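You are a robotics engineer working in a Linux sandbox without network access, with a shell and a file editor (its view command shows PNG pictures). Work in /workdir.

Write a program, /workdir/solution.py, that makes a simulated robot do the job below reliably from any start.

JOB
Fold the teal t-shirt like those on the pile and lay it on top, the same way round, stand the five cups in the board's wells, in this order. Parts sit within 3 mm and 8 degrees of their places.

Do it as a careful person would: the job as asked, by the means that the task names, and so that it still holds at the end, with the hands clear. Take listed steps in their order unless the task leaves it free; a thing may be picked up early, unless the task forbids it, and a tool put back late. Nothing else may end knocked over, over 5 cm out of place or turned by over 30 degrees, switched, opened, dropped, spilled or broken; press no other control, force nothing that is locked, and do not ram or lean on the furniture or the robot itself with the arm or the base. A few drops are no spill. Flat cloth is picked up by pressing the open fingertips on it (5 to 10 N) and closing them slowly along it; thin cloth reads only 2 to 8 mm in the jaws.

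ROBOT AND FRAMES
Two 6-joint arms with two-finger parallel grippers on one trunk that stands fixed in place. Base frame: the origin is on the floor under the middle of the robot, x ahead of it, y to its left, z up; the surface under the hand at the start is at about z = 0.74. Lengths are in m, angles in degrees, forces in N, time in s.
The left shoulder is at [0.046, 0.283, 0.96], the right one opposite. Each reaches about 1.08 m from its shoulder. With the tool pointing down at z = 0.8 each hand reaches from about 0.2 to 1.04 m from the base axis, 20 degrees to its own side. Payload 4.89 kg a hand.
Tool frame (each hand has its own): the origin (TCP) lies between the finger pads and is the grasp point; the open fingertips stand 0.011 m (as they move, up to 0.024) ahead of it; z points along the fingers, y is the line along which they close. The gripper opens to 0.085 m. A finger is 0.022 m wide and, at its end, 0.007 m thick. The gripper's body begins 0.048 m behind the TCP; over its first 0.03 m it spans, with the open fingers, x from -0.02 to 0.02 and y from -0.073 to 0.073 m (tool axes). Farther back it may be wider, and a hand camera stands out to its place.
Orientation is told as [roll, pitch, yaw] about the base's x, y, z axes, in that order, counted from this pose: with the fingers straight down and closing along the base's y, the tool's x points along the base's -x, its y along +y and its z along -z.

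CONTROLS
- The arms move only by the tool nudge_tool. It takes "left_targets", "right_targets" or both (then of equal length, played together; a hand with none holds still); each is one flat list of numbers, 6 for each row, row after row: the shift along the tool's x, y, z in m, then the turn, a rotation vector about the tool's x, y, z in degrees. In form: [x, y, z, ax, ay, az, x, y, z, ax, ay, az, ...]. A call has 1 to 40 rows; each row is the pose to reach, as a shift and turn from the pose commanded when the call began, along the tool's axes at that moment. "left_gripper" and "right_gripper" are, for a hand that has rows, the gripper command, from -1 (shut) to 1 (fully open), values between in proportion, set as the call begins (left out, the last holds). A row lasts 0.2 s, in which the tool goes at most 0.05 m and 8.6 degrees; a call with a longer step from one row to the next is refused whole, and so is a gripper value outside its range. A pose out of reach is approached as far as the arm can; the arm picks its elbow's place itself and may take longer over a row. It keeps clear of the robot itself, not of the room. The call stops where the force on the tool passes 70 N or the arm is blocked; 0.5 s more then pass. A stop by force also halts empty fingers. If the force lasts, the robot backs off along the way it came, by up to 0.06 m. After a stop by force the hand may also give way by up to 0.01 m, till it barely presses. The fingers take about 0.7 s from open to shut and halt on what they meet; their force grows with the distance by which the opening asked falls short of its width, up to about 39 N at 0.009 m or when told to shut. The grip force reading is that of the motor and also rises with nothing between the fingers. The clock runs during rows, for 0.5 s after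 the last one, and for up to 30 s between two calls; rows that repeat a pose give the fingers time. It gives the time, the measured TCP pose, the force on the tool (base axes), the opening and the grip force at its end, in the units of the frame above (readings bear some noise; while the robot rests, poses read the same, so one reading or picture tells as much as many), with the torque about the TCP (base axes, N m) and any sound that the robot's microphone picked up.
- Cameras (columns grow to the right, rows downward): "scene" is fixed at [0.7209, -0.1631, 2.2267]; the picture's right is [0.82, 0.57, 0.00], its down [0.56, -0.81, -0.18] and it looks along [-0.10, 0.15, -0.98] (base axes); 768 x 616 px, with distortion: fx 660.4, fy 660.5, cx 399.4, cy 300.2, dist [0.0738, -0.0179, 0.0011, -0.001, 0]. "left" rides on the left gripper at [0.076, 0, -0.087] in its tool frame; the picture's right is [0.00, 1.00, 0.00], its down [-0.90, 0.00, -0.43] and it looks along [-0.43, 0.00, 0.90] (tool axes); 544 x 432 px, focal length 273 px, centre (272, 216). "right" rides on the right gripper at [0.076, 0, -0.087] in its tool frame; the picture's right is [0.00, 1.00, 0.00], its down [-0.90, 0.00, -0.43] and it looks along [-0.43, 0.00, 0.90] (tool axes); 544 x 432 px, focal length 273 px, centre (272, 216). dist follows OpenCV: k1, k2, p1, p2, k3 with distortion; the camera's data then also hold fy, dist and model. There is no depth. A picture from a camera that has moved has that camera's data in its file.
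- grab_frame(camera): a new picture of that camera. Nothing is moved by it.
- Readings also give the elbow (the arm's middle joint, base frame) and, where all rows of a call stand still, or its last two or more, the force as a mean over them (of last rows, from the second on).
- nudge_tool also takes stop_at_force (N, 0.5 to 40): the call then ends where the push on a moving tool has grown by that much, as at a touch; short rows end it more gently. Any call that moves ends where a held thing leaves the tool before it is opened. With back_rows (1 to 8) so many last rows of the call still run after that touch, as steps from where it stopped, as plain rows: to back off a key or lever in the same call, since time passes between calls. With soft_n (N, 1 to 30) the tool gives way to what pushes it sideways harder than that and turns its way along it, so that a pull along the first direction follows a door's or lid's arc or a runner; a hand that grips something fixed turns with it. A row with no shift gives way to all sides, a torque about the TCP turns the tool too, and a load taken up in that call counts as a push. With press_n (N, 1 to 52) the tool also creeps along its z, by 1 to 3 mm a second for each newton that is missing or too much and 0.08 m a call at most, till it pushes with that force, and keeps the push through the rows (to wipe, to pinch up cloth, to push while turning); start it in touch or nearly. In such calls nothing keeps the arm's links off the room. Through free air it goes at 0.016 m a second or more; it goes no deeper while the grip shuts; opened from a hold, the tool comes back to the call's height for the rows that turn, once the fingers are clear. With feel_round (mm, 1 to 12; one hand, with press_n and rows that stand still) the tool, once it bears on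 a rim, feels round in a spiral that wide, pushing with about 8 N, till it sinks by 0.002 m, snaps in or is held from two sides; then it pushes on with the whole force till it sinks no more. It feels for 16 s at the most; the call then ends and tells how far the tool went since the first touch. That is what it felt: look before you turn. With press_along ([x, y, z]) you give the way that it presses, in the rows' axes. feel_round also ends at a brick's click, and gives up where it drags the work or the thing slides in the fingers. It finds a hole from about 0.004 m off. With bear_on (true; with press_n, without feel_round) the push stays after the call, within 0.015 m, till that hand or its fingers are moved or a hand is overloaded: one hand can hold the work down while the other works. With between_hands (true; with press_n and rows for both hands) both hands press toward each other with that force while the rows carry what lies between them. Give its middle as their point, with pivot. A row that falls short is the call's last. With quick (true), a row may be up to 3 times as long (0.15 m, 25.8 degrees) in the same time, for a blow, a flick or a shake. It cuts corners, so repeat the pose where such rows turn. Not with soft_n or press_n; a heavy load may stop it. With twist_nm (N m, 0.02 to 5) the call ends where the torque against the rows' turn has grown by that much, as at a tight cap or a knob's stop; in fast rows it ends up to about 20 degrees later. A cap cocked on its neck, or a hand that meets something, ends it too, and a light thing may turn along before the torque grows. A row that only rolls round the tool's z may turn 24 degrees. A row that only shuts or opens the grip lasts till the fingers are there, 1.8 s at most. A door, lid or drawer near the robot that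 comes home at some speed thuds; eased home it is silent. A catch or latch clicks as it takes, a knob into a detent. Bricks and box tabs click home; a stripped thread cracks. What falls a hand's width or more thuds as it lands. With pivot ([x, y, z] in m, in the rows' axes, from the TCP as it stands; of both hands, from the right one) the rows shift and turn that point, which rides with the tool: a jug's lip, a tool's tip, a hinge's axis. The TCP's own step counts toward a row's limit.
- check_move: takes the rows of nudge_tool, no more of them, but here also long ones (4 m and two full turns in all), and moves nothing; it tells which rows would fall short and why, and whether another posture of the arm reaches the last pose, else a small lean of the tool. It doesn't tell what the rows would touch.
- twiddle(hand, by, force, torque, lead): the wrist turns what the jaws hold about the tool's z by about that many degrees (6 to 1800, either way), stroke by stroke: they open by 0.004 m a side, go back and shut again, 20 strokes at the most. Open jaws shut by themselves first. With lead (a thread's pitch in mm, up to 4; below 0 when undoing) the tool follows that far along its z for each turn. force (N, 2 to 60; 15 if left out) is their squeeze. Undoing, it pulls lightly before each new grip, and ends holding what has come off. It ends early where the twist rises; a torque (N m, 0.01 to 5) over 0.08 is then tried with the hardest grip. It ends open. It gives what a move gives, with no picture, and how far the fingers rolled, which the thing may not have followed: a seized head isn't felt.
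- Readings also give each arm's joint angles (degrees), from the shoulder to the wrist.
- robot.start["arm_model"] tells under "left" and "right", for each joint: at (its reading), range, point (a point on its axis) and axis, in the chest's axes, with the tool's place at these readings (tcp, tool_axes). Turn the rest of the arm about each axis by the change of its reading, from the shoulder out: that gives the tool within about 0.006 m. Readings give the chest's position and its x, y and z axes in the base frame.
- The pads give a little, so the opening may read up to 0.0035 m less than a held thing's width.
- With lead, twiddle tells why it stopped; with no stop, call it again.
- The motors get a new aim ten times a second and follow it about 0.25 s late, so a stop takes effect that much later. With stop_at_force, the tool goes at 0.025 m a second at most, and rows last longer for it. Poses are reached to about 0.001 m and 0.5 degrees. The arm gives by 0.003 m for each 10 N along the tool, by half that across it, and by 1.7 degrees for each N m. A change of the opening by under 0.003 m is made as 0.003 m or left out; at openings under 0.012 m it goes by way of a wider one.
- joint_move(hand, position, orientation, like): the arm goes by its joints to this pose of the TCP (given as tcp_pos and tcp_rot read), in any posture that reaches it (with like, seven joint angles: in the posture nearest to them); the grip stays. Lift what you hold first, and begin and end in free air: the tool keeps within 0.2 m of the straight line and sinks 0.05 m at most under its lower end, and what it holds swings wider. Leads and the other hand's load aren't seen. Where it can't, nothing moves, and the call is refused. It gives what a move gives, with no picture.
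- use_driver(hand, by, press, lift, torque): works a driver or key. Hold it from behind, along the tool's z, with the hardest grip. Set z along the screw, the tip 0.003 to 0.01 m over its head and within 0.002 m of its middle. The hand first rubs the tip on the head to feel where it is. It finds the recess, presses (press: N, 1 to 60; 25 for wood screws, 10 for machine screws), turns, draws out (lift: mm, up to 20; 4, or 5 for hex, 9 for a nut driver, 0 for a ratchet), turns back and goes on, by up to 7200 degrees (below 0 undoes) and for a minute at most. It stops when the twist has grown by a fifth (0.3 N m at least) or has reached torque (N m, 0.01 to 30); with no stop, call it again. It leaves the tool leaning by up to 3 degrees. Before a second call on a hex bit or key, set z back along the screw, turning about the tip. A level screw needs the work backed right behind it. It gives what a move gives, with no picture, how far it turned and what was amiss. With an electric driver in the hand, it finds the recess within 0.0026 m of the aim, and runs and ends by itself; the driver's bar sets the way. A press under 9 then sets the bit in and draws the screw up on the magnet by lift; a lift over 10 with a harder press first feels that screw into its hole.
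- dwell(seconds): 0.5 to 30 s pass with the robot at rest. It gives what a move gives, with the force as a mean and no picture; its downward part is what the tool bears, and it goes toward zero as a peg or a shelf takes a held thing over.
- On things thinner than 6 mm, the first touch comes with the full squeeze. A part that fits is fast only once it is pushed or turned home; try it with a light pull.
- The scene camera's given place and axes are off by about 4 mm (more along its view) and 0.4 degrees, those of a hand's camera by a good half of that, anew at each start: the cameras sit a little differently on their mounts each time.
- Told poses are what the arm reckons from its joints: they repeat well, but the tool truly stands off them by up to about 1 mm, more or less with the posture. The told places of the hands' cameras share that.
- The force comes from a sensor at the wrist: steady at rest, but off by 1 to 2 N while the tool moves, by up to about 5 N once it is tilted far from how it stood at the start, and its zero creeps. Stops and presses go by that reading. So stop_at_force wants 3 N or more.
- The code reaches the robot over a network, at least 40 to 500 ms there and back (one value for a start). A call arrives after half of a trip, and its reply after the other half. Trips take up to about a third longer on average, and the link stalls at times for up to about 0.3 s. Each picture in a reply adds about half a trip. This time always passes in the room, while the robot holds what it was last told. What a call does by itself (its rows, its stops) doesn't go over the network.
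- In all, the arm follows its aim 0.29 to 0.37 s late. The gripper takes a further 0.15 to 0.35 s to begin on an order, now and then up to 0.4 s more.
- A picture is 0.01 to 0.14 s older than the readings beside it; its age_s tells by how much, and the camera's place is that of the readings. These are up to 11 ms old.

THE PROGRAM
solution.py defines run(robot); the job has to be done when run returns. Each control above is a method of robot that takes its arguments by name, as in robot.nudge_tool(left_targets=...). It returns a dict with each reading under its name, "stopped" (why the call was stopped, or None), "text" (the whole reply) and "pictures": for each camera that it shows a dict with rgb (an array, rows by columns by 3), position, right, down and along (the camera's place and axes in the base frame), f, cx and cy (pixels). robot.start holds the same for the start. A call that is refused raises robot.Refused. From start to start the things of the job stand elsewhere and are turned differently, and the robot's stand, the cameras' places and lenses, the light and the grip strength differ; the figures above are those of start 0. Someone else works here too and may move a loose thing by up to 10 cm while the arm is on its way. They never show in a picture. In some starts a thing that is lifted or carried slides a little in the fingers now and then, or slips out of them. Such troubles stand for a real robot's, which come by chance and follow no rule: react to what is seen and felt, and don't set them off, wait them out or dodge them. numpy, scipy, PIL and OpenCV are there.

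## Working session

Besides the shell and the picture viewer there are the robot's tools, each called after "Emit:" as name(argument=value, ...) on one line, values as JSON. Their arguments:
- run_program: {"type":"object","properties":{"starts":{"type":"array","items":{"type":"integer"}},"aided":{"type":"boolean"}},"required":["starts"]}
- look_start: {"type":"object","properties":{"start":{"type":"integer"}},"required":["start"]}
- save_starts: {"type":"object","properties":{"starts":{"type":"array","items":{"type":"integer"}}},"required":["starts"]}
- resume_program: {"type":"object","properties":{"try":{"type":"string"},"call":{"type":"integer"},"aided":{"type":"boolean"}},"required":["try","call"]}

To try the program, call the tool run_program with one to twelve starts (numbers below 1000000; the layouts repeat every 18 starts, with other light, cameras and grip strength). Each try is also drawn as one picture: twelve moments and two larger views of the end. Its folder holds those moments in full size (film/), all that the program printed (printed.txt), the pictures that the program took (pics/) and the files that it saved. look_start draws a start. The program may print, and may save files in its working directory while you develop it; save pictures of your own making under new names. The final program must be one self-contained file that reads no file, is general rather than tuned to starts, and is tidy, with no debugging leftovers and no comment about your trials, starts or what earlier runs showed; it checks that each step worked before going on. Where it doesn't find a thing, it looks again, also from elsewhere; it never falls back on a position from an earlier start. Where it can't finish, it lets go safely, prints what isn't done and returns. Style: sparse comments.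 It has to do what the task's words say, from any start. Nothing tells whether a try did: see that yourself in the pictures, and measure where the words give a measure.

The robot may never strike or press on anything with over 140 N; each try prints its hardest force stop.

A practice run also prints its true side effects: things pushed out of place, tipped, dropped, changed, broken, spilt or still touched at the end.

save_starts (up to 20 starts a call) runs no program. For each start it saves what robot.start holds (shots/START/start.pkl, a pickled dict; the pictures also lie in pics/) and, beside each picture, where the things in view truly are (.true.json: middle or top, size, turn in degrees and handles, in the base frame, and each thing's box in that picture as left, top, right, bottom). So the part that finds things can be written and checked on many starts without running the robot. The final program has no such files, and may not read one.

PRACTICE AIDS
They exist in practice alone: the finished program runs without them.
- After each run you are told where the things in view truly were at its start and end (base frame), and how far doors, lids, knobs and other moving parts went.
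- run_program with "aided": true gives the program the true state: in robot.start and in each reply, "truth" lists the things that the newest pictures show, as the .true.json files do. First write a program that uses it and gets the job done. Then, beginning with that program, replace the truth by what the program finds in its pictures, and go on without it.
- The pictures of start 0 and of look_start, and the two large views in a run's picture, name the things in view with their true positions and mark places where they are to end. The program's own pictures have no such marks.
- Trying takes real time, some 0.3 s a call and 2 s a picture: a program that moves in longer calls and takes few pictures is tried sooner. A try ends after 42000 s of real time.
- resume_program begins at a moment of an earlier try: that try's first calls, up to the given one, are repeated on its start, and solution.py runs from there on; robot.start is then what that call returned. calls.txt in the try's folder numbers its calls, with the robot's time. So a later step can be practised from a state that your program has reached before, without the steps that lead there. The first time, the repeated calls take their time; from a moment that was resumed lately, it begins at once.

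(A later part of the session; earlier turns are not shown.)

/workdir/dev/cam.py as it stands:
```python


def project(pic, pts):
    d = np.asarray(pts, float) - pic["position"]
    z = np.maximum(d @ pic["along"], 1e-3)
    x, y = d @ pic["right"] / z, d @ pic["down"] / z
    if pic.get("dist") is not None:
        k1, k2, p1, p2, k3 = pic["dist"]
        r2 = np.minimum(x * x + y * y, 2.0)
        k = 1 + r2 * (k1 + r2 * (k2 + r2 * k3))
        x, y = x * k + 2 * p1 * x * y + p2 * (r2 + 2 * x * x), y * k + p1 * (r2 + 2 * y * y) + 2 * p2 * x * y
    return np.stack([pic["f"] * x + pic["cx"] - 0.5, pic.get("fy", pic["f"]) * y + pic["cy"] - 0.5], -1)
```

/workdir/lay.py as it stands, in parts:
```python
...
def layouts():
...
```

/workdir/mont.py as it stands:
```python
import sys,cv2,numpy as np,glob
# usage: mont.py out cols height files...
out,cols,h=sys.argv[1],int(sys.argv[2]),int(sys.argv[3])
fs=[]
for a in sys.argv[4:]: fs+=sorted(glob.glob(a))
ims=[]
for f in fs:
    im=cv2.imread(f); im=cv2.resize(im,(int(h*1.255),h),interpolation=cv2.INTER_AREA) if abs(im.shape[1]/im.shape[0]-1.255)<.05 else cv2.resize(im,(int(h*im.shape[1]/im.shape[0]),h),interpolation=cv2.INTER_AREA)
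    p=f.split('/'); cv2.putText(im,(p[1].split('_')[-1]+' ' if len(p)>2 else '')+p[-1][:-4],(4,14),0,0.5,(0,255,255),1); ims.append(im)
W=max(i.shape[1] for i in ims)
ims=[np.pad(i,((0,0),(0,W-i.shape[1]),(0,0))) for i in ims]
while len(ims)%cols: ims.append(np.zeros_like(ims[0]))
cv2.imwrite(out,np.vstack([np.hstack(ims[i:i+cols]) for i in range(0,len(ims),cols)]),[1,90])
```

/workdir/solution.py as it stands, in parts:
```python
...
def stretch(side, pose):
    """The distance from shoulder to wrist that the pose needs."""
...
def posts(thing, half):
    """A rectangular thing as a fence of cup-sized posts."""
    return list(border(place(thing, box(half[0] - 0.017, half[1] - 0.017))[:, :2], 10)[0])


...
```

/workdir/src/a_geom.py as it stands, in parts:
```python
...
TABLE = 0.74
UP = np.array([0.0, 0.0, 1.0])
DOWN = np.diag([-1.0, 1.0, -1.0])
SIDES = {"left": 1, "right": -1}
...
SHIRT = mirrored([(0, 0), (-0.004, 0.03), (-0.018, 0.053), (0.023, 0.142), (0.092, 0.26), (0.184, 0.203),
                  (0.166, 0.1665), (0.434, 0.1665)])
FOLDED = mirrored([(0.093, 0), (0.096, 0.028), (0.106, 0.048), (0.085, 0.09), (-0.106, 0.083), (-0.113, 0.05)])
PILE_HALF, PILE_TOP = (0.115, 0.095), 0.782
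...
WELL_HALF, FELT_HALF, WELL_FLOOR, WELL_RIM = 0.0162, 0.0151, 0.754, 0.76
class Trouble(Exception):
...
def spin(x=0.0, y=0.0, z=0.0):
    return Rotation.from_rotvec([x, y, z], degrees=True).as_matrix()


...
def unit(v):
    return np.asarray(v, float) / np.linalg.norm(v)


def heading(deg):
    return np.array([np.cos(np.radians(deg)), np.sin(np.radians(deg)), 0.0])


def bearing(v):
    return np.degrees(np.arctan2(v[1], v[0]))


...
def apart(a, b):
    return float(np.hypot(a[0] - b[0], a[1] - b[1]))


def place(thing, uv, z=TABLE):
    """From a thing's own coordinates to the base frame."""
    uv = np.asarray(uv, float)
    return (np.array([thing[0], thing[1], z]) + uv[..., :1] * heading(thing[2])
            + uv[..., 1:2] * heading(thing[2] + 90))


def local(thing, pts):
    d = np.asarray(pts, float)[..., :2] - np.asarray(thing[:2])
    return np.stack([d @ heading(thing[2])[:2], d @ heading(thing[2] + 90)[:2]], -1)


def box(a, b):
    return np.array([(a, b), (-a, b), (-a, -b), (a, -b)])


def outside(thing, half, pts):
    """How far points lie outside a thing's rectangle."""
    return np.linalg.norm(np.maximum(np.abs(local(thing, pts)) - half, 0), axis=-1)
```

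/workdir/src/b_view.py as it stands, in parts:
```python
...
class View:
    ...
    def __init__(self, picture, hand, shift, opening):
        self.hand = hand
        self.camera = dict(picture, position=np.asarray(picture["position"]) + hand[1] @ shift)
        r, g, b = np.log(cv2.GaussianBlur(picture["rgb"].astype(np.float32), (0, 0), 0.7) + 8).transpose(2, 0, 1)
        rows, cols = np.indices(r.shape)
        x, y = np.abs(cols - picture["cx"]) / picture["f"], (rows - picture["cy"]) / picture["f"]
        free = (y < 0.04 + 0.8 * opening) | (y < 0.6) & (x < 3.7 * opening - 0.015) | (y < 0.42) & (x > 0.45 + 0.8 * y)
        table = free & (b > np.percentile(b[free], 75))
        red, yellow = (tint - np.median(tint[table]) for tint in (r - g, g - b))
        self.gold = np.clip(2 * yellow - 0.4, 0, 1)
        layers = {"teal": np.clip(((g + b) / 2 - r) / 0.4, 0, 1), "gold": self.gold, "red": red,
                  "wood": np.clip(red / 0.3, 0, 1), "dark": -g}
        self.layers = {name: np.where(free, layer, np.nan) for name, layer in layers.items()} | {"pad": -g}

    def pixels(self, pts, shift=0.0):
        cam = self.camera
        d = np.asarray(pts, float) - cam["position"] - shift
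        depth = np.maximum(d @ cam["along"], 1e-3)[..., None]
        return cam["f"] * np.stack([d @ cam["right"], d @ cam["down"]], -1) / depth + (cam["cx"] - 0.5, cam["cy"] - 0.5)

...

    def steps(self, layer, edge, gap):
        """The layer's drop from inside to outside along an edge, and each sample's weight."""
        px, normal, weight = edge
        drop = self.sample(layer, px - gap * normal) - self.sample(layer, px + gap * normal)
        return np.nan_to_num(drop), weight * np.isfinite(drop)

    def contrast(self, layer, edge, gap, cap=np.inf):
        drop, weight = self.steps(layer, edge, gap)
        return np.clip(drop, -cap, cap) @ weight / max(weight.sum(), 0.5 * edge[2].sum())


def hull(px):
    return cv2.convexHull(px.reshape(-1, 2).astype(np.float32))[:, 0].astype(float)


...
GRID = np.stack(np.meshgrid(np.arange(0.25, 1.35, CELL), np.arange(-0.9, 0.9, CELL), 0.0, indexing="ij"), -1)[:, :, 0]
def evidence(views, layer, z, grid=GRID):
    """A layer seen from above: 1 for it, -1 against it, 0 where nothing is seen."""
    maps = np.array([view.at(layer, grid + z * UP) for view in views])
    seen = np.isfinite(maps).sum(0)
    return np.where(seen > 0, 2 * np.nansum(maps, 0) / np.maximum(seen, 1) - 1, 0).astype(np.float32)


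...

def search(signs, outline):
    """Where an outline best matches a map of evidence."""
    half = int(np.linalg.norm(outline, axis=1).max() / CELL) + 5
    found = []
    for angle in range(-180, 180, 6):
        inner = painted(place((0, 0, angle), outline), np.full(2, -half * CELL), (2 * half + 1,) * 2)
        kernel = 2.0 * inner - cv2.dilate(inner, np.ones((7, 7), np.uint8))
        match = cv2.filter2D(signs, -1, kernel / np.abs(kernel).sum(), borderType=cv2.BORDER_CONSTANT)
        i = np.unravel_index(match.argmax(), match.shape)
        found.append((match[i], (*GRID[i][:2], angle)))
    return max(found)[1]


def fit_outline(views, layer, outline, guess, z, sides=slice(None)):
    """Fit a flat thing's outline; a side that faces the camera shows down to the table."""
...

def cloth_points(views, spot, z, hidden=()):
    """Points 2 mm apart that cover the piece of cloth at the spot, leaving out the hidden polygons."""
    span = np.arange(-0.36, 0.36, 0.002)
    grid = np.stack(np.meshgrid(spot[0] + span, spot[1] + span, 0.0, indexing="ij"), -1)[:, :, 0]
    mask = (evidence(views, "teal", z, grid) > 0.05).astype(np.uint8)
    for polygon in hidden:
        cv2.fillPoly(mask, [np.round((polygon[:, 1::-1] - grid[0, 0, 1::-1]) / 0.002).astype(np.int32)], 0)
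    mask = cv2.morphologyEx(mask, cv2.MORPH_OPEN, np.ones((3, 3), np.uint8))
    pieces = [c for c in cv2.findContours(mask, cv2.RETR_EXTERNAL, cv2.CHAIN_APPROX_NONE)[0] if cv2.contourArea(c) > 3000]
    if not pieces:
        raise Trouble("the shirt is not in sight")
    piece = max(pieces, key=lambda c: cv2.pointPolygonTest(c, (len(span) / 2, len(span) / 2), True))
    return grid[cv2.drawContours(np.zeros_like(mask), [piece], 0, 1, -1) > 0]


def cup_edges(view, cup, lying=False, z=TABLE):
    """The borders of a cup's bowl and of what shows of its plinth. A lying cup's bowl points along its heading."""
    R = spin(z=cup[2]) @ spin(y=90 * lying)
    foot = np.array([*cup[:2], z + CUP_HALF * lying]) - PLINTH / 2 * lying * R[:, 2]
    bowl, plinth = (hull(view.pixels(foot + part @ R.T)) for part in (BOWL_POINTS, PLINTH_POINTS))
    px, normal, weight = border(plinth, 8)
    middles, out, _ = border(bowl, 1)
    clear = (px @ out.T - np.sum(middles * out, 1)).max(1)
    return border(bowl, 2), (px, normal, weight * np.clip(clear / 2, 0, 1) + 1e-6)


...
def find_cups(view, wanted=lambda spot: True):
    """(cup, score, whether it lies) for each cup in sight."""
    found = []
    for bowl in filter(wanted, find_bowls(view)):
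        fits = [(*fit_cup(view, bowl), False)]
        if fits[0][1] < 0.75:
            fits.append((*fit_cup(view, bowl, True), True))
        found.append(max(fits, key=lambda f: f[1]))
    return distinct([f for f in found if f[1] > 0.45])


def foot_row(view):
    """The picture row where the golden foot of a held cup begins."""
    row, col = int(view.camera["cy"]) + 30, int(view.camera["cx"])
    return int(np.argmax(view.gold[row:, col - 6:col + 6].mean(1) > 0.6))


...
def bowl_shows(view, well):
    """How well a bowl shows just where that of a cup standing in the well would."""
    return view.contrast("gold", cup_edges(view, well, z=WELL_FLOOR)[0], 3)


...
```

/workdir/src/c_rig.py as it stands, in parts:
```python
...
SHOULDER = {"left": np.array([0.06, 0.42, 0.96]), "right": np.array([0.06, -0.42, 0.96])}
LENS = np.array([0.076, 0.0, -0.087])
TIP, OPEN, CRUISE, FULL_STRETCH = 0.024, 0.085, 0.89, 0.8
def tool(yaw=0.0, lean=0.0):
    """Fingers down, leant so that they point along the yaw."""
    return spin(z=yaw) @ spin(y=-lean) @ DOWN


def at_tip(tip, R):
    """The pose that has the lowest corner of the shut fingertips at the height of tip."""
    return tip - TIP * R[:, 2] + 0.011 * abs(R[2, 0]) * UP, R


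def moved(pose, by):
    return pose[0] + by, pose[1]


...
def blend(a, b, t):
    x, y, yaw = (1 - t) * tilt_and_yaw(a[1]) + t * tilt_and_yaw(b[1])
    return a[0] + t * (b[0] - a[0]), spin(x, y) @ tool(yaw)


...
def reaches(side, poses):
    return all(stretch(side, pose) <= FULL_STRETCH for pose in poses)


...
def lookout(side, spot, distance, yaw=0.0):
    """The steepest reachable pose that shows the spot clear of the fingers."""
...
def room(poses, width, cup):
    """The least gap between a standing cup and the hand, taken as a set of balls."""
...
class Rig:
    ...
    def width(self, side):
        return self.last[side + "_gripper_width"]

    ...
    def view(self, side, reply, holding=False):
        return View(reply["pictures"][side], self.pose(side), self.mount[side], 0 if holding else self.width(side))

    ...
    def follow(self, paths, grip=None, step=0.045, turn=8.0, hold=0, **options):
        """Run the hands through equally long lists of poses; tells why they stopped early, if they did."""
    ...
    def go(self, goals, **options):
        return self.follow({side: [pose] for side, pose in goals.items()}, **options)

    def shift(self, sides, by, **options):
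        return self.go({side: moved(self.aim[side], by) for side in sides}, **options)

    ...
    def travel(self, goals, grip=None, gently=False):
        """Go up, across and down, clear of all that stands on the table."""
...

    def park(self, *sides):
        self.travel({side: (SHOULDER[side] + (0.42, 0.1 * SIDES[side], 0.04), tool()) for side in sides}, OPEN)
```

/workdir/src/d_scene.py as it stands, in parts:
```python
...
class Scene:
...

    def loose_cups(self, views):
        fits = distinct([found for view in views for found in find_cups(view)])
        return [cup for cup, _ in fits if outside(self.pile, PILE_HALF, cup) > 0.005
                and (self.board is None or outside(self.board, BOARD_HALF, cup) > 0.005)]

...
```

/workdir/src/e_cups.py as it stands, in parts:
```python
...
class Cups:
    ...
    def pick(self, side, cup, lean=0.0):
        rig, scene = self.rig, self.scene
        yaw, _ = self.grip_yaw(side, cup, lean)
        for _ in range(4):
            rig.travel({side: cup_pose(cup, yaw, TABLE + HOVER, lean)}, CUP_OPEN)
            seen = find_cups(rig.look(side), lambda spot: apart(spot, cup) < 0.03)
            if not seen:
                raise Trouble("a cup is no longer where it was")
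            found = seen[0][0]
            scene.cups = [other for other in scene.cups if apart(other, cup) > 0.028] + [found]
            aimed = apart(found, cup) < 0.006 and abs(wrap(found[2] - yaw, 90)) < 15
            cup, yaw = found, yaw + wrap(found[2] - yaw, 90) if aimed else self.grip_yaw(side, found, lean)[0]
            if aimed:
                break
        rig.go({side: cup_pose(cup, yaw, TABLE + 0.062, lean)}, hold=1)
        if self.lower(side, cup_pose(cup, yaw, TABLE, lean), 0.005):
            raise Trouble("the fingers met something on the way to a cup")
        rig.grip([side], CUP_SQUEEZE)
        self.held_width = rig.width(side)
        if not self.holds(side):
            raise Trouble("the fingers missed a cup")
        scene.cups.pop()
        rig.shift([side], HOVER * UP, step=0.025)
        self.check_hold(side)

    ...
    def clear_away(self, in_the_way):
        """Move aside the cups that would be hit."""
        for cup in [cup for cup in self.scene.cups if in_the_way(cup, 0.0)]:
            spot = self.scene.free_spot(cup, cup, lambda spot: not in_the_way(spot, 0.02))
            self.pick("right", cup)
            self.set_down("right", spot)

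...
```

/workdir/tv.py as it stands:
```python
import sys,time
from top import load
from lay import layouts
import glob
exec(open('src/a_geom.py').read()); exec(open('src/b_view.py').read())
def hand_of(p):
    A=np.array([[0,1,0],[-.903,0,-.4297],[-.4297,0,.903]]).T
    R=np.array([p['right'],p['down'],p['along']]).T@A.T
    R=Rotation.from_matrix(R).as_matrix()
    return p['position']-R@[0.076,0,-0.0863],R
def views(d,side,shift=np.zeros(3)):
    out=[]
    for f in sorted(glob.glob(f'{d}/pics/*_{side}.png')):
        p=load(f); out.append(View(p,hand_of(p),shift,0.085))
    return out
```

View /workdir/v/a.jpg

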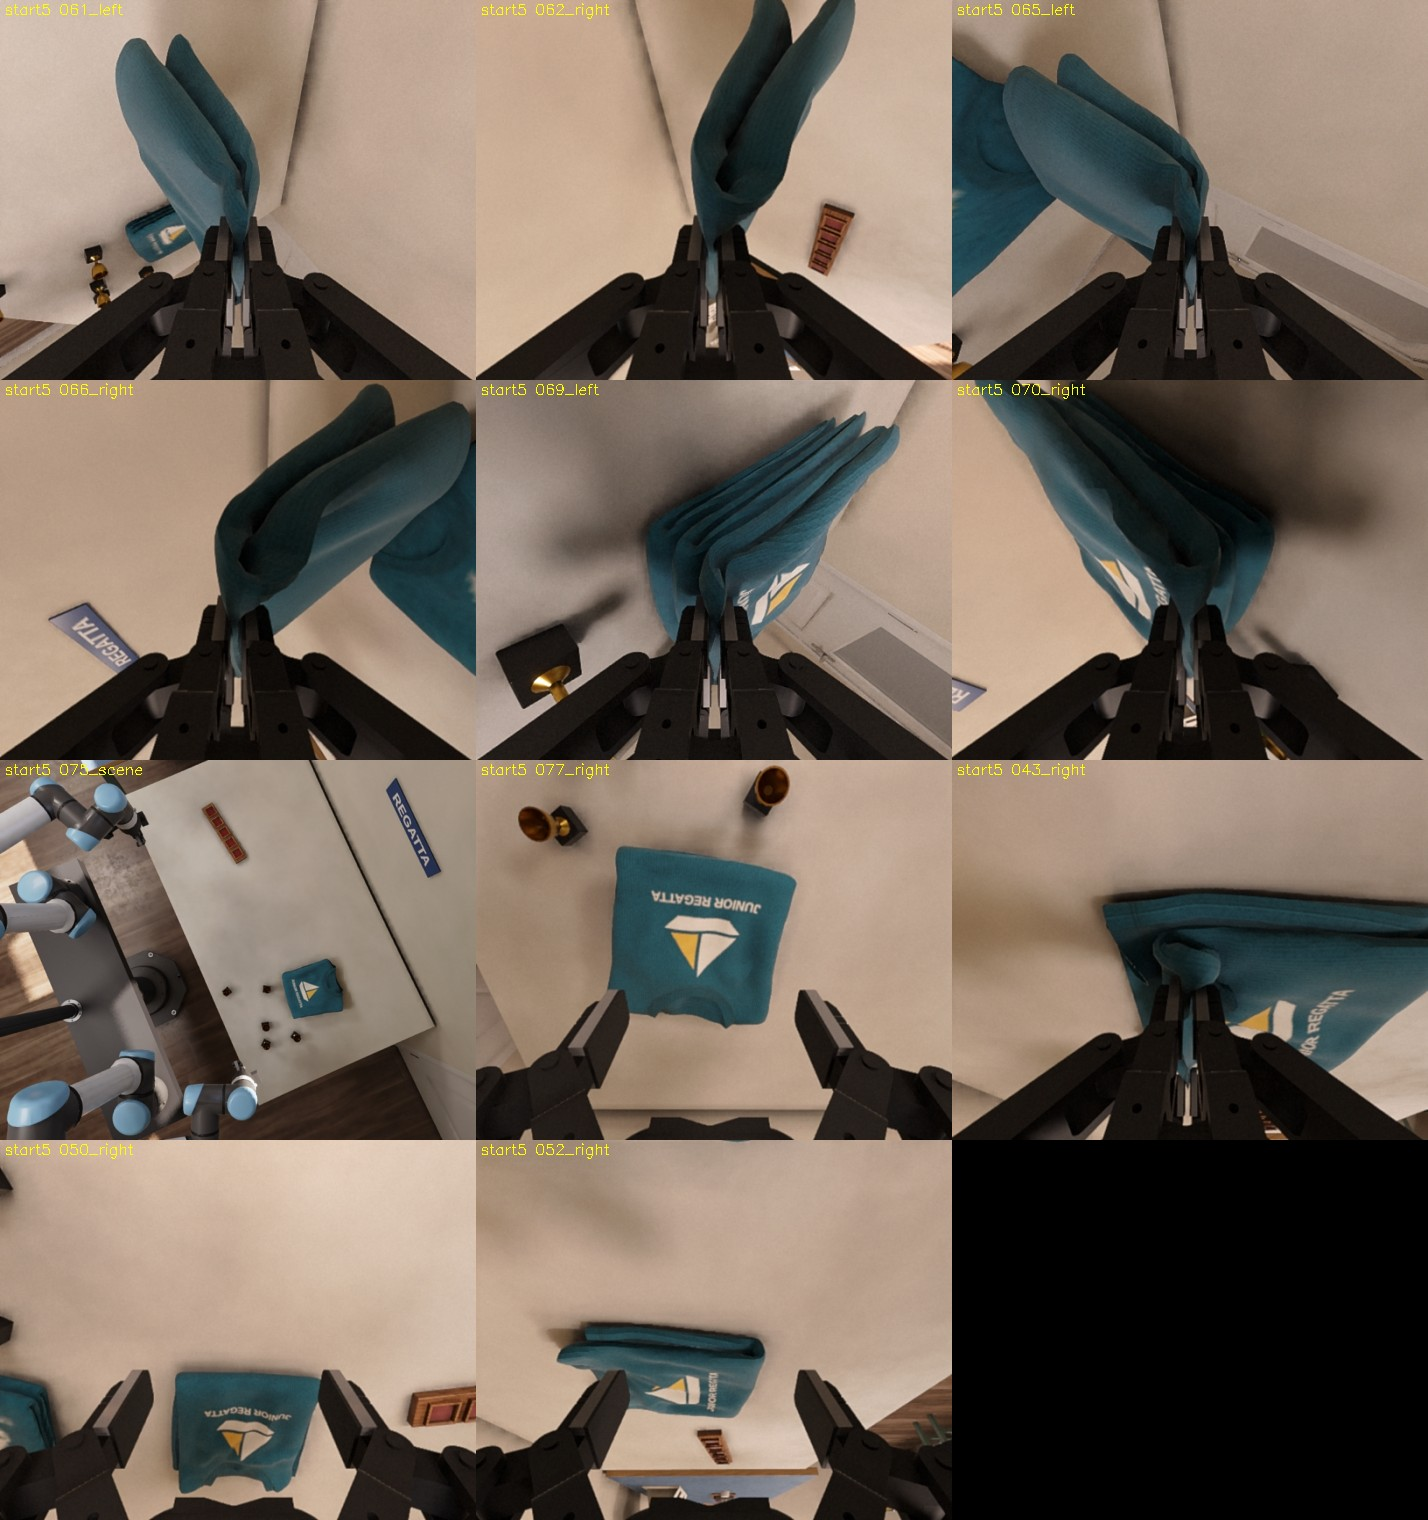

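```bash
cd /workdir; python3 - <<'E'
s=open('src/b_view.py').read()
s=s.replace('''        self.gold = np.clip(2 * yellow - 0.4, 0, 1)
        layers = {"teal": np.clip(((g + b) / 2 - r) / 0.4, 0, 1), "gold": self.gold, "red": red,
                  "wood": np.clip(red / 0.3, 0, 1), "dark": -g}
''','''        self.yellow = np.clip(2 * yellow - 0.4, 0, 1)
        layers = {"teal": np.clip(((g + b) / 2 - r) / 0.4, 0, 1), "gold": np.clip((red + yellow) / 0.6, 0, 1),
                  "yellow": self.yellow, "red": red, "wood": np.clip(red / 0.3, 0, 1), "dark": -g}
''')
s=s.replace("view.gold[row:","view.yellow[row:")
s=s.replace('''return view.contrast("gold", cup_edges(view, well, z=WELL_FLOOR)[0], 3)''','''return view.contrast("yellow", cup_edges(view, well, z=WELL_FLOOR)[0], 3)''')
open('src/b_view.py','w').write(s)
E
time python3 t9.py
```

```text
4 [(np.float64(0.83), False), (np.float64(0.79), False), (np.float64(0.73), False), (np.float64(0.61), False)] [ 1  0 73  1  1]
8 [(np.float64(0.89), False), (np.float64(0.88), False), (np.float64(0.87), False), (np.float64(0.85), False), (np.float64(0.81), False), (np.float64(0.45), True)] [3 1 2 1 1]
[ 0.51 -0.29 -0.4   0.75] [0.65 0.59 0.8  0.06] [-0.41 -1.26 -1.99  0.61]
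019_start36/pics/057_left.png [ 0.689  0.434 16.945] 0.66 [(1.0, 0.01), (1.0, -0.03), (1.0, -0.18), (1.0, -0.05), (0.0, 0.61)]
019_start37/pics/234_left.png [  0.717   0.393 -51.997] 0.65 [(0.0, -0.02), (0.1, 0.46), (0.2, 0.57), (0.3, 0.49), (0.0, 0.64)]
[]
018_start5/pics/184_left.png [  0.751   0.433 -81.732] 0.58 [(0.1, 0.58), (0.3, 0.5), (0.0, -0.06), (0.4, 0.59), (0.0, 0.68)]
019_start38/pics/282_left.png [  0.793   0.44  -55.557] 0.63 [(0.0, 0.5), (0.3, 0.68), (0.3, 0.78), (0.6, 0.76), (0.0, 0.72)]
019_start40/pics/249_left.png [0.755 0.463 8.011] 0.64 [(0.0, 0.0), (0.0, 0.59), (0.2, 0.4), (0.1, 0.43), (0.0, 0.68)]
[(array([  0.772,   0.625, 270.522]), np.float64(0.83), True), (array([ 0.861,  0.48 , 95.963]), np.float64(0.59), False)]
019_start42/pics/227_left.png [ 0.774  0.402 42.616] 0.66 [(0.0, 0.81), (0.1, 0.61), (0.2, 0.65), (0.3, 0.32), (0.0, 0.64)]
019_start43/pics/193_left.png [  0.851   0.529 -20.624] 0.69 [(0.0, 0.28), (0.0, 0.31), (0.4, 0.27), (0.2, 0.36), (0.0, 0.58)]
019_start44/pics/217_left.png [  0.724   0.408 -61.562] 0.69 [(0.0, 0.63), (0.2, 0.57), (0.2, 0.55), (0.3, 0.57), (0.0, 0.7)]
real	0m34.051s
user	0m33.126s
sys	0m0.329s
```

```bash
cd /workdir; Z=0.755 python3 top.py v/a.jpg 2 0.62 1.0 -0.1 0.25 1500 runs/006_start5/pics/050_right.png; Z=0.80 python3 top.py v/b.jpg 2 0.64 1.02 -0.48 -0.13 1500 runs/015_start5/pics/077_right.png; python3 mont.py v/c.jpg 2 570 v/a.jpg v/b.jpg; python3 -c "
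from lay import *
for k,l in layouts().items(): print(k,l['neck'][:2],l['pile'][:2],round(l['pile_az'],1),l['board'][:2],round(l['board_az']))"; tail -3 runs/005_start5/printed.txt | cut -c1-300; tail -3 runs/006_start5/printed.txt | cut -c1-300
```

```text
0 [0.531 0.05 ] [ 0.87  -0.241] 12.0 [0.689 0.433] 17
1 [0.481 0.   ] [ 0.807 -0.363] 13.0 [0.714 0.391] -52
2 [0.631 0.   ] [ 0.974 -0.354] 4.0 [0.794 0.436] 125
3 [0.531 0.05 ] [ 0.817 -0.274] 1.0 [0.67 0.46] -60
4 [0.481 0.15 ] [ 0.803 -0.157] 0.0 [0.753 0.46 ] 8
5 [0.481 0.05 ] [ 0.822 -0.303] -8.0 [0.749 0.432] -82
6 [0.581 0.   ] [ 0.954 -0.358] 4.0 [0.776 0.404] 43
7 [0.631 0.1  ] [ 0.928 -0.238] 1.0 [0.853 0.529] 159
8 [0.581 0.   ] [ 0.909 -0.338] 13.0 [0.725 0.406] -61
9 [0.631 0.   ] [ 0.992 -0.303] 27.0 [0.77  0.364] 8
10 [0.631 0.   ] [ 0.963 -0.337] 8.0 [0.74  0.323] 170
11 [0.581 0.15 ] [ 0.823 -0.224] 0.0 [0.865 0.461] -3
12 [0.631 0.05 ] [ 0.887 -0.34 ] -8.0 [0.77  0.452] 196
13 [0.531 0.1  ] [ 0.806 -0.279] 26.0 [0.792 0.492] -47
14 [ 0.631 -0.05 ] [ 0.948 -0.406] -19.0 [0.825 0.417] -46
15 [0.581 0.   ] [ 0.896 -0.373] 20.0 [0.721 0.438] -58
16 [0.531 0.   ] [ 0.847 -0.281] 4.0 [0.732 0.436] 110
17 [ 0.476 -0.025] [ 0.81  -0.392] 9.0 [0.585 0.277] 7
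end r: t=26.9 p=[0.8761, -0.0222, 0.7762] rot=[-16.4, -24.0, 6.9] F=[-0.8, 1.2, 1.9] w=0.0032 gf=26.1 stop= wall=313
end l: t=26.9 p=[0.563, 0.0631, 0.7735] rot=[-30.7, -16.4, 21.2] F=[0.6, -1.0, 0.6] w=0.0024 gf=33.9 stop= wall=313
{'own_corners': [[0.912, 0.082, 0.758], [0.901, -0.019, 0.764], [0.588, 0.081, 0.765], [0.589, 0.047, 0.757]], 'neck': [0.484, 0.089, 0.742], 'top_z': 0.773}
end l: t=50.4 p=[0.8648, 0.1325, 0.7887] rot=[-0.7, -19.9, -95.4] F=[-0.7, -0.8, 0.6] w=0.0035 gf=11.5 stop= wall=664
end r: t=50.4 p=[0.8493, -0.0144, 0.7919] rot=[0.2, -19.8, 84.2] F=[0.7, -0.8, 1.1] w=0.0045 gf=34.1 stop= wall=664
{'own_corners': [[0.898, 0.09, 0.754], [0.884, -0.001, 0.754], [0.858, 0.066, 0.745], [0.827, 0.022, 0.749]], 'neck': [0.92, 0.051, 0.742], 'top_z': 0.775}
```

View /workdir/v/c.jpg

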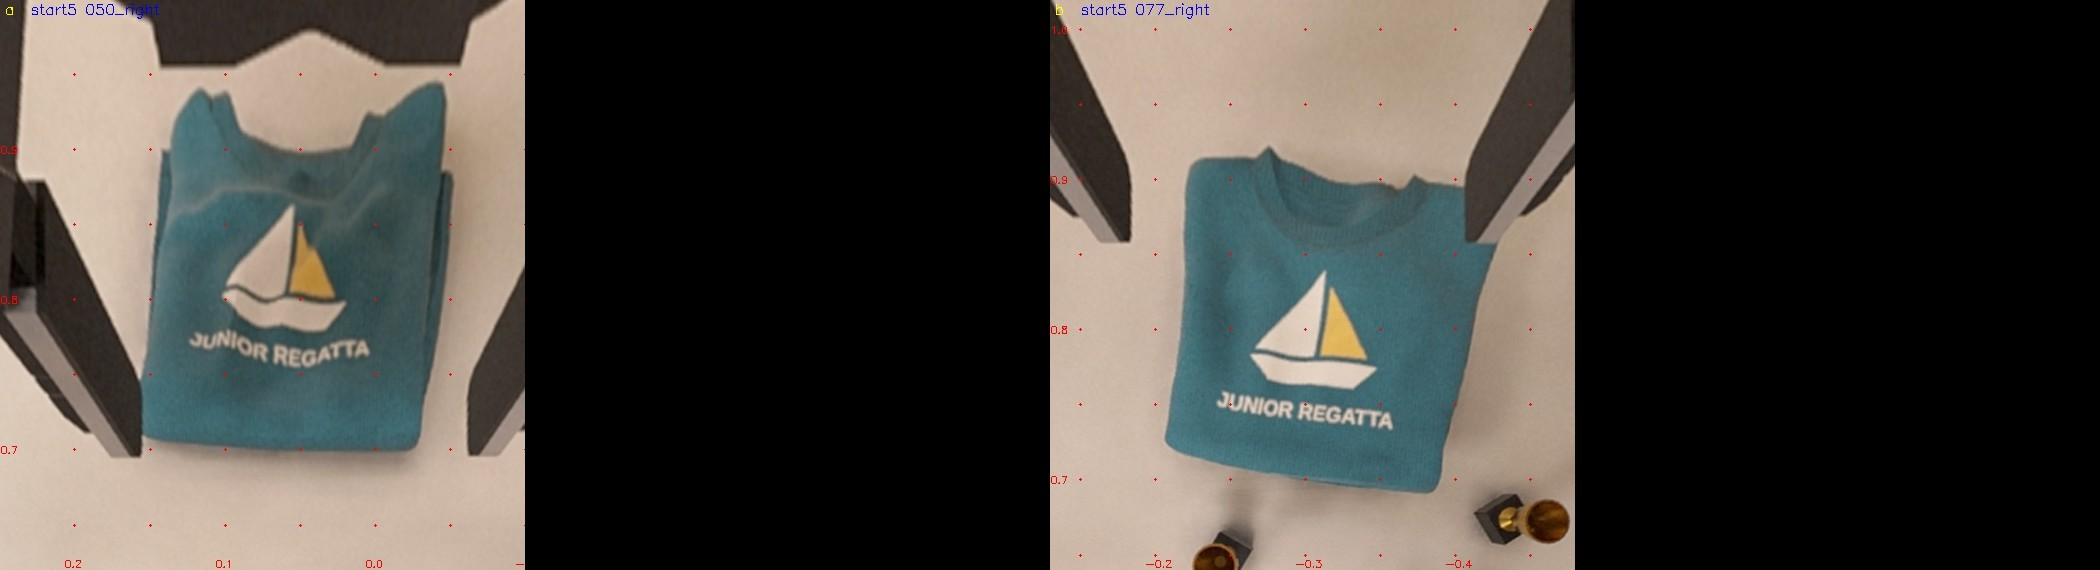

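```bash
cd /workdir; cat > t10.py <<'E'
from lay import layouts
exec(open('src/a_geom.py').read()); exec(open('src/b_view.py').read()); exec(open('src/c_rig.py').read())
for k,l in layouts().items():
    sh=(*l['neck'][:2],0); out=[]
    for m,side,dr in ((1,'left',0),(-1,'right',.012)):
        res=None
        for u,lean,yaw,roll in [(.405,25,0,15),(.405,32,12,10),(.405,38,20,0),(.39,40,24,0),(.375,42,26,0),(.36,44,26,0),(.345,44,26,0)]:
            a=place(sh,(u,dr+m*.15),.742); b=place(sh,(u,dr+m*.06),.754)
            P=[at_tip(a+.085*UP,tool(-m*yaw*.5,lean)),at_tip(a,tool(-m*yaw*.5,lean)),at_tip(b+(0,-m*.035,0),spin(x=m*roll)@tool(-m*yaw,lean))]
            if reaches(side,P): res=(u,lean); break
        out.append(res)
    print(k,l['neck'][:2],out)
E
python3 t10.py
```

```text
0 [0.531 0.05 ] [(0.405, 25), (0.405, 32)]
1 [0.481 0.   ] [(0.405, 25), (0.405, 25)]
2 [0.631 0.   ] [(0.39, 40), (0.39, 40)]
3 [0.531 0.05 ] [(0.405, 25), (0.405, 32)]
4 [0.481 0.15 ] [(0.405, 25), (0.405, 32)]
5 [0.481 0.05 ] [(0.405, 25), (0.405, 25)]
6 [0.581 0.   ] [(0.405, 32), (0.405, 32)]
7 [0.631 0.1  ] [(0.405, 32), (0.36, 44)]
8 [0.581 0.   ] [(0.405, 32), (0.405, 32)]
9 [0.631 0.   ] [(0.39, 40), (0.39, 40)]
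10 [0.631 0.   ] [(0.39, 40), (0.39, 40)]
11 [0.581 0.15 ] [(0.405, 25), (0.375, 42)]
12 [0.631 0.05 ] [(0.405, 38), (0.375, 42)]
13 [0.531 0.1  ] [(0.405, 25), (0.405, 38)]
14 [ 0.631 -0.05 ] [(0.375, 42), (0.405, 38)]
15 [0.581 0.   ] [(0.405, 32), (0.405, 32)]
16 [0.531 0.   ] [(0.405, 25), (0.405, 25)]
17 [ 0.476 -0.025] [(0.405, 25), (0.405, 25)]
```

```bash
cd /workdir; python3 - <<'E'
s=open('src/b_view.py').read()
s=s.replace('''    def steps(self, layer, edge, gap):''','''    def hide(self, layer, pts):
        cv2.fillConvexPoly(self.layers[layer], np.round(hull(self.pixels(pts))).astype(np.int32), np.nan)

    def steps(self, layer, edge, gap):''')
s=s.replace('''def search(signs, outline):
    """Where an outline best matches a map of evidence."""''','''def search(signs, outline, angles=range(-180, 180, 6)):
    """Where an outline best matches a map of evidence."""''')
s=s.replace("    for angle in range(-180, 180, 6):\n        inner","    for angle in angles:\n        inner")
a=s.index('def cloth_points'); b=s.index('def cup_edges')
s=s[:a]+'''def patch(spot, half, cell=0.002):
    span = np.arange(-half, half, cell)
    return np.stack(np.meshgrid(spot[0] + span, spot[1] + span, 0.0, indexing="ij"), -1)[:, :, 0]


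def cloth_points(view, spot, z):
    """Points that cover the piece of cloth nearest to the spot."""
    grid = patch(spot, 0.4)
    mask = (evidence([view], "teal", z, grid) > 0.05).astype(np.uint8)
    mask = cv2.morphologyEx(mask, cv2.MORPH_OPEN, np.ones((3, 3), np.uint8))
    pieces = [c for c in cv2.findContours(mask, cv2.RETR_EXTERNAL, cv2.CHAIN_APPROX_NONE)[0] if cv2.contourArea(c) > 3000]
    if not pieces:
        raise Trouble("the shirt is not in sight")
    piece = max(pieces, key=lambda c: cv2.pointPolygonTest(c, (len(grid) / 2, len(grid) / 2), True))
    return grid[cv2.drawContours(np.zeros_like(mask), [piece], 0, 1, -1) > 0]


def squared(points, guess):
    """A frame on the middle of a folded garment's near edge, and the garment's length and width."""
    uv = local(guess, points)
    us = np.linspace(*np.percentile(uv[:, 0], [10, 85]), 12)
    spans = np.array([np.percentile(uv[np.abs(uv[:, 0] - u) < 0.004, 1], [0, 100]) for u in us])
    slope, offset = np.polyfit(us, spans.mean(1), 1)
    frame = (*place(guess, (0, offset))[:2], guess[2] + bearing((1, slope)))
    uv = local(frame, points)
    near, far = np.percentile(uv[np.abs(np.abs(uv[:, 1]) - 0.055) < 0.015, 0], [0.5, 99.5])
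    return np.array([*place(frame, (near, 0))[:2], frame[2]]), far - near, np.ptp(uv[:, 1])


def cloth_change(before, after, spot):
    """The share of the table around a spot that has gained or lost its cloth between two views."""
    old, new = (evidence([view], "teal", spot[2], patch(spot, 0.06)) for view in (before, after))
    return np.sum(old * new < -0.3) / max(np.sum(old * new != 0), 1000)


'''+s[b:]
s=s.replace("if f[1] > 0.45])","if f[1] > 0.5])")
open('src/b_view.py','w').write(s)

s=open('src/c_rig.py').read()
s=s.replace('''    def park(self, *sides):
        self.travel({side: (SHOULDER[side] + (0.42, 0.1 * SIDES[side], 0.04), tool()) for side in sides}, OPEN)
''','''    def park(self, *sides):
        self.travel({side: PARKED[side] for side in sides}, OPEN)

    def look_at(self, side, spot, distance, yaw=0.0):
        self.travel(PARKED | {side: lookout(side, spot, distance, yaw)}, OPEN)
        return self.look(side)
''')
s=s.replace('''LENS = np.array''','''PARKED = {side: (np.array([0.48, 0.52 * m, 1.0]), DOWN) for side, m in SIDES.items()}
LENS = np.array''')
open('src/c_rig.py','w').write(s)

s=open('src/d_scene.py').read()
s=s.replace("return [cup for cup, _ in fits if","return [cup for cup, _, _ in fits if")
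s=s.replace('''    def loose_cups(self''','''    def find_pile(self, top=PILE_TOP):
        """Look at the pile from above, and again if it has moved."""
        for distance in (0.4, 0.4, 0.5):
            view = self.rig.look_at("right", self.pile, distance, self.pile[2])
            cloth = evidence([view], "teal", top)
            cloth[outside(self.pile, PILE_HALF, GRID) > 0.11] = 0
            guess = search(cloth, FOLDED, self.pile[2] + np.arange(-40, 41, 5))
            pile, score = fit_outline([view], "teal", FOLDED, guess, top - 0.004)
            if score > 0.3:
                near, self.pile = apart(pile, self.pile) < 0.04, pile
                if near:
                    return view
        raise Trouble("the pile is not in sight")

    def loose_cups(self''')
open('src/d_scene.py','w').write(s)
E
cat > src/f_cloth.py <<'E'


# The shirt

SIDE_LINE, SIDE_TAPER = 0.085, 0.015
SLEEVE_GRIP, SLEEVE_WIPE = (0.025, 0.055), 0.0
SIDE_OPEN, END_OPEN, EDGE_OPEN = 0.028, 0.04, 0.038
HALF_SHORT, CARRY_GRIP = 0.035, 0.045
HEM_GRIPS = [(0.405, 25, 0, 15), (0.405, 32, 12, 10), (0.405, 38, 20, 0), (0.39, 40, 24, 0), (0.375, 42, 26, 0),
             (0.36, 44, 26, 0), (0.345, 44, 26, 0)]
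LIFT = [(0.024, 0.05, 16), (0.064, 0.13, 16), (0.124, 0.21, 25), (0.144, 0.295, 35)]
LAY = [(0.12, 0.255, 50), (0.19, 0.24, 60), (0.19, 0.2, 60), (0.17, 0.16, 60), (0.12, 0.11, 55), (0.06, 0.055, 50),
       (0.03, 0.03, 45), (0.012, 0.016, 45)]


def crosswise(side, yaw, pitch, lean):
    """A hand that closes along the yaw, points inward by lean and ahead by pitch."""
    return spin(z=yaw) @ spin(y=-pitch) @ tool(-90 * SIDES[side], lean)


def arc(start, end, height, turned, count=10):
    """The poses that carry a fingertip over an arch; start is (tip, tool axes)."""
    tip, R = start
    return [at_tip(tip + (end - tip) * (1 - np.cos(np.pi * t)) / 2 + height * np.sin(np.pi * t) * UP,
                   blend(start, (tip, turned), t)[1]) for t in np.linspace(0, 1, count + 1)[1:]]


def side_line(u):
    return SIDE_LINE + SIDE_TAPER * u


def carrying(frame, z, steps):
    """Both hands' poses on the fold's edge, for steps of (distance along the frame, height, pitch)."""
    paths = {side: [] for side in SIDES}
    for (u, up, pitch), (side, m) in itertools.product(steps, SIDES.items()):
        R = crosswise(side, frame[2], pitch, 30)
        paths[side].append((place(frame, (u, m * (CARRY_GRIP + 0.004)), z + up) - TIP * R[:, 2], R))
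    return paths


def laying(pile):
    return carrying((*place(pile, (-PILE_HALF[0], 0))[:2], pile[2]), PILE_TOP, LAY)


class Shirt:
    def __init__(self, rig, scene, cups):
        self.rig, self.scene, self.cups = rig, scene, cups
        self.frame, self.view = scene.shirt, None

    def look(self, u, distance, z):
        """The points that the shirt covers, seen from above the given place on its axis."""
        spot, pile = place(self.frame, (u, 0)), self.scene.pile
        self.view = self.rig.look_at("left", spot, distance, self.frame[2])
        self.view.hide("teal", [place(pile, box(*np.add(PILE_HALF, 0.004)), h) for h in (TABLE, PILE_TOP)])
        return cloth_points(self.view, spot, z)

    def make_room(self, paths, width):
        poses = [pose for path in paths.values() for pose in path]
        self.cups.clear_away(lambda cup, margin: room(poses, width, cup) < 0.004 + margin)

    def holds(self, sides):
        return all(self.rig.width(side) > 0.001 for side in sides)

    def pinch(self, grips, width):
        """Pinch up the cloth at each (tip, tool axes); tells whether every hand has it."""
        rig = self.rig
        poses = {side: at_tip(*grip) for side, grip in grips.items()}
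        self.make_room({side: [pose] for side, pose in poses.items()}, width)
        if rig.travel({side: moved(pose, 0.075 * UP) for side, pose in poses.items()}, width):
            return False
        change = [cloth_change(self.view, rig.look(side), tip) for side, (tip, _) in grips.items()]
        note("change", np.round(change, 2))
        if max(change) > 0.25 or rig.go({side: moved(pose, 0.009 * UP) for side, pose in poses.items()}):
            return False
        press = dict(press_n=7, press_along=unit(sum(-R[2] for _, R in grips.values())).tolist())
        rig.go(poses, **press)
        rig.shift(grips, np.zeros(3), grip=0, **press)
        note("pinch", [rig.width(side) for side in grips])
        return self.holds(grips)

    def release(self, wipes, width):
        """Open the fingers a little and draw each hand off the cloth."""
        self.rig.grip(wipes, width)
        self.rig.go({side: moved(self.rig.aim[side], wipe) for side, wipe in wipes.items()}, step=0.012)

    def swing(self, m, uv, yaws, leans, roll):
        """The grip, the arch's end, its height and the turned tool that fold a point over the side line."""
        run = 2 * (uv[1] - side_line(uv[0]) - 0.012) - 0.008
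        ahead = spin(z=self.frame[2])
        grip = place(self.frame, (uv[0], m * uv[1]), TABLE + 0.002), ahead @ tool(m * yaws[0], leans[0])
        end = place(self.frame, (uv[0], m * (uv[1] - run)), TABLE + 0.014)
        return grip, end, 0.35 * run + 0.003, ahead @ spin(x=m * roll) @ tool(m * yaws[1], leans[1])

    def side_swings(self, m, points):
        """What each hand has to fold in on one side: the hem for the near arm, the sleeve for the other."""
        hem_hand, sleeve_hand = list(SIDES)[::m]
        uv = local(self.frame, points) * (1, m)
        swings = {}
        u, v = max(uv[uv[:, 0] < 0.3], key=lambda p: p[1])
        if v > side_line(u) + 0.03:
            inset = min(SLEEVE_GRIP[1], (v - side_line(u)) / 3)
            swings[sleeve_hand] = self.swing(m, (u + inset * SLEEVE_GRIP[0] / SLEEVE_GRIP[1], v - inset), (30, -10), (32, 25), 30)
        v = np.max(uv[np.abs(uv[:, 0] - 0.36) < 0.03, 1], initial=0)
        if v > side_line(0.36) + 0.04:
            for u, lean, yaw, roll in HEM_GRIPS:
                swings[hem_hand] = self.swing(m, (u, v - 0.017), (-yaw / 2, -yaw), (lean, lean), roll)
                grip, end, _, turned = swings[hem_hand]
                if reaches(hem_hand, [moved(at_tip(*grip), 0.075 * UP), at_tip(*grip), at_tip(end - (0, 0.035 * m, 0), turned)]):
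                    break
        return swings

    def fold_side(self, m, swings, tow):
        rig, inward = self.rig, -m * heading(self.frame[2] + 90)
        wipes = {side: (0.035 if SIDES[side] == m else SLEEVE_WIPE) * inward + 0.003 * UP for side in swings}
        if self.pinch({side: swing[0] for side, swing in swings.items()}, SIDE_OPEN):
            paths = {side: arc(*swing) for side, swing in swings.items()}
            if tow > 0.005:
                rig.shift(swings, 0.006 * UP - tow * inward, step=0.012)
                paths = {side: [moved(pose, -tow * inward) for pose in path] for side, path in paths.items()}
            rig.follow(paths)
            note("folded", [rig.width(side) for side in swings], rig.last["stopped"])
            self.frame = self.frame - (0.012 + tow) * inward
        self.release(wipes, 0.02)

    def fold_sides(self):
        flat = [slice(None), slice(7, None)]
        for _ in range(6):
            points = self.look(0.22, 0.58, TABLE + 0.004)
            for sides in flat:
                frame, score = fit_outline([self.view], "teal", SHIRT, self.frame, TABLE + 0.002, sides)
                note("frame", np.round(self.frame, 3), np.round(frame, 3), round(score, 2))
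                if score > 0.55:
                    self.frame = frame
                    break
            m, swings = next(((m, s) for m in (1, -1) for s in [self.side_swings(m, points)] if s), (0, None))
            if not swings:
                return points
            gap = outside(self.scene.pile, PILE_HALF, place(self.frame, [(u, -0.1665) for u in (0.3, 0.36, 0.42)])).min()
            self.fold_side(m, swings, max(0, 0.025 - gap) if m > 0 and len(swings) == 2 else 0)
            flat = flat[m > 0:] if m > 0 else []
        raise Trouble("the shirt's sides are not folded in")

    def fold_in_half(self, points):
        rig = self.rig
        for _ in range(4):
            self.frame, length, width = squared(points, self.frame)
            note("strip", np.round(self.frame, 3), round(length, 3), round(width, 3))
            if length < 0.3:
                return
            ahead = heading(self.frame[2])
            tow = max(0, place(self.frame, (length, 0))[0] - 0.88) * ahead
            grips = {side: (place(self.frame, (0.044, 0.062 * m), TABLE + 0.004), crosswise(side, self.frame[2], 0, 20))
                     for side, m in SIDES.items()}
            if self.pinch(grips, END_OPEN):
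                rig.shift(grips, 0.012 * UP - tow, step=0.025)
                run = (length - 0.044 - HALF_SHORT) * ahead + 0.025 * UP
                rig.follow({side: arc((tip - tow, R), tip - tow + run, 0.13, R, 14) for side, (tip, R) in grips.items()})
                note("halved", [rig.width(side) for side in grips], rig.last["stopped"])
                self.frame = self.frame - tow
            self.release({side: 0.04 * ahead for side in grips}, 0.025)
            points = self.look(0.26, 0.5, TABLE + 0.008)
        raise Trouble("the shirt is not folded in half")

    def lay_on_pile(self):
        rig, scene = self.rig, self.scene
        lay = laying(scene.pile)
        self.make_room(lay, 0.022)
        for _ in range(3):
            self.frame, length, width = squared(self.look(0.05, 0.4, TABLE + 0.012), self.frame)
            note("package", np.round(self.frame, 3), round(length, 3), round(width, 3))
            if length > 0.29 or width > 0.24:
                raise Trouble("the folded shirt has come apart")
            grips = {side: (place(self.frame, (EDGE_OPEN / 2 - 0.005, m * CARRY_GRIP), TABLE + 0.011),
                            crosswise(side, self.frame[2], 16, 30)) for side, m in SIDES.items()}
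            if self.pinch(grips, EDGE_OPEN):
                break
            self.release({side: 0.01 * UP for side in SIDES}, 0.025)
        else:
            raise Trouble("the folded shirt could not be picked up")
        stopped = (rig.follow(carrying(self.frame, TABLE + 0.002, LIFT))
                   or rig.follow({side: path[:3] for side, path in lay.items()})
                   or rig.follow({side: path[3:] for side, path in lay.items()}, step=0.03))
        held = self.holds(SIDES)
        note("laid", [rig.width(side) for side in SIDES], stopped)
        self.release({side: 0.015 * UP - 0.035 * heading(scene.pile[2]) for side in SIDES}, 0.022)
        if stopped or not held:
            raise Trouble("the shirt was lost on its way to the pile")
E
sed -i 's/found = seen\[0\]\[0\]/found = seen[0][0]/' src/e_cups.py
cat > dev/note.py <<'E'


import os, time, re
T0 = time.time()
START = int(re.findall(r"start(\d+)", os.getcwd())[-1]) if "start" in os.getcwd() else -1
RIG = []
def note(*a):
    print(f"[{RIG[0].last['time_s'] if RIG else 0:.0f}s {time.time()-T0:.0f}w]", *[str(x)[:110] for x in a], flush=True)
def truth_of(reply, name):
    return [t for t in reply.get("truth", []) if t["name"] == name]
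E
cat > dev/t_reach.py <<'E'
def run(robot):
    print(os.getcwd(), START)
E
grep -n "cwd\|getcwd" -r dev/*.py | head; head -3 runs/013_start18/printed.txt | cut -c1-200
```

```text
dev/note.py:5:START = int(re.findall(r"start(\d+)", os.getcwd())[-1]) if "start" in os.getcwd() else -1
dev/t_reach.py:2:    print(os.getcwd(), START)
```

```bash
cd /workdir; grep -l getcwd runs/*/solution.py | head -2; grep -h getcwd runs/*/solution.py | sort -u | head -3
python3 - <<'E'
s=open('src/f_cloth.py').read()
s=s.replace('''class Shirt:''','''def swung(pile, radius, way):
    """The pile after it has gone so far to its left, round a point on its axis."""
    yaw = pile[2] + np.degrees(way / radius)
    return np.array([*(place(pile, (-radius, 0)) + radius * heading(yaw))[:2], yaw])


def pushing(pile, radius, ways):
    """The right hand's poses, with both fingertips on the pile's side, as it swings through the ways."""
    back = ways[-1] < ways[0]
    m, lean = (1, BACK_LEAN) if back else (-1, 0)
    stations = [(ways[0], 0.02)] + [(way, 0) for way in ways] + [(ways[-1], 0.02)]
    for pitch in (0, 4, 8, 12):
        poses = []
        for way, gap in stations:
            there = swung(pile, radius, way)
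            R = crosswise(BACK_AS if back else "right", there[2], pitch, lean)
            tip = place(there, (0.008 / radius, m * (PILE_HALF[1] + 0.011 + gap)), TABLE + PUSH_OPEN / 2 * abs(R[2, 1]))
            poses.append(at_tip(tip, R))
        if reaches("right", poses + [moved(pose, 0.07 * UP) for pose in (poses[0], poses[-1])]):
            return poses
    return None


def plan_push(pile):
    """The shortest swing (radius, way) that brings the pile's far end within both hands' reach."""
    for way, radius in itertools.product(np.arange(0, 0.26, 0.01), (3, 0.8, 0.5, 0.35, 0.27, 0.22)):
        spare = swung(pile, radius, way - 0.01 * (way > 0))
        if all(reaches(side, path) for side, path in laying(spare).items()):
            if not way or pushing(pile, radius, (0, way)) and pushing(pile, radius, (way, 0)):
                return radius, way
    raise Trouble("the pile is out of reach")


class Shirt:''')
s=s.replace("HALF_SHORT, CARRY","PUSH_OPEN, BACK_AS, BACK_LEAN = 0.055, 'left', 10\nHALF_SHORT, CARRY")
open('src/f_cloth.py','w').write(s)
E
cat > t10.py <<'E'
from lay import layouts
import glob
for f in sorted(glob.glob('src/[a-f]_*.py')): exec(open(f).read())
for BACK_AS,BACK_LEAN in (('left',10),('right',-30)):
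  for k,l in layouts().items():
    P=np.array([*l['pile'][:2],l['pile_az']])
    try: r,w=plan_push(P)
    except Trouble: print(k,'none'); continue
    if not w: continue
    Q=swung(P,r,w); nx,ny=l['neck'][:2]
    far=min(nx+.434,.88)+.02
    pk=lambda d:(far-.118,ny+d,0)
    pts=np.array(posts(Q,np.add(PILE_HALF,.017)))
    tow=next(d for d in np.arange(0,.3,.005) if outside(pk(d),(.118,.095),pts).min()>.02)
    cups=[c[:2].round(2) for c,y in l['cups'] if min(outside(swung(P,r,t),PILE_HALF,c) for t in np.linspace(0,w,8))<.03]
    lay=laying(Q); po=lay['left']+lay['right']
    c2=[c[:2].round(2) for c,y in l['cups'] if room(po,.022,c)<.004]
    print(k,r,round(w,2),Q.round(2),'tow',round(tow,3),cups,c2,[round(stretch('right',p),3) for p in pushing(P,r,(w,0))[1:3]])
E
python3 t10.py
```

```text
1 3 0.03 [ 0.8  -0.33 13.57] tow 0.0 [] [] [np.float64(0.634), np.float64(0.634)]
2 0.5 0.18 [ 0.93 -0.18 24.63] tow 0.03 [array([ 0.85, -0.2 ])] [array([ 0.81, -0.32])] [np.float64(0.744), np.float64(0.784)]
6 0.5 0.16 [ 0.92 -0.2  22.33] tow 0.01 [] [] [np.float64(0.747), np.float64(0.78)]
7 0.8 0.06 [ 0.92 -0.18  5.3 ] tow 0.0 [] [array([ 0.73, -0.31])] [np.float64(0.787), np.float64(0.778)]
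8 0.5 0.09 [ 0.88 -0.25 23.31] tow 0.0 [] [] [np.float64(0.727), np.float64(0.753)]
9 none
10 0.8 0.15 [ 0.93 -0.19 18.74] tow 0.02 [] [array([ 0.76, -0.33])] [np.float64(0.765), np.float64(0.777)]
12 0.22 0.09 [ 0.88 -0.25 15.44] tow 0.0 [] [array([ 0.64, -0.22])] [np.float64(0.733), np.float64(0.77)]
14 none
15 3 0.11 [ 0.86 -0.27 22.1 ] tow 0.0 [] [] [np.float64(0.687), np.float64(0.699)]
17 3 0.06 [ 0.8  -0.33 10.15] tow 0.0 [] [] [np.float64(0.644), np.float64(0.64)]
1 3 0.03 [ 0.8  -0.33 13.57] tow 0.0 [] [] [np.float64(0.645), np.float64(0.642)]
2 none
6 0.5 0.16 [ 0.92 -0.2  22.33] tow 0.01 [] [] [np.float64(0.744), np.float64(0.787)]
7 none
8 0.5 0.09 [ 0.88 -0.25 23.31] tow 0.0 [] [] [np.float64(0.728), np.float64(0.761)]
9 none
10 0.8 0.15 [ 0.93 -0.19 18.74] tow 0.02 [] [array([ 0.76, -0.33])] [np.float64(0.767), np.float64(0.781)]
12 0.35 0.1 [ 0.89 -0.24  8.37] tow 0.0 [] [] [np.float64(0.761), np.float64(0.785)]
14 none
15 3 0.11 [ 0.86 -0.27 22.1 ] tow 0.0 [] [] [np.float64(0.69), np.float64(0.694)]
17 3 0.06 [ 0.8  -0.33 10.15] tow 0.0 [] [] [np.float64(0.66), np.float64(0.651)]
```

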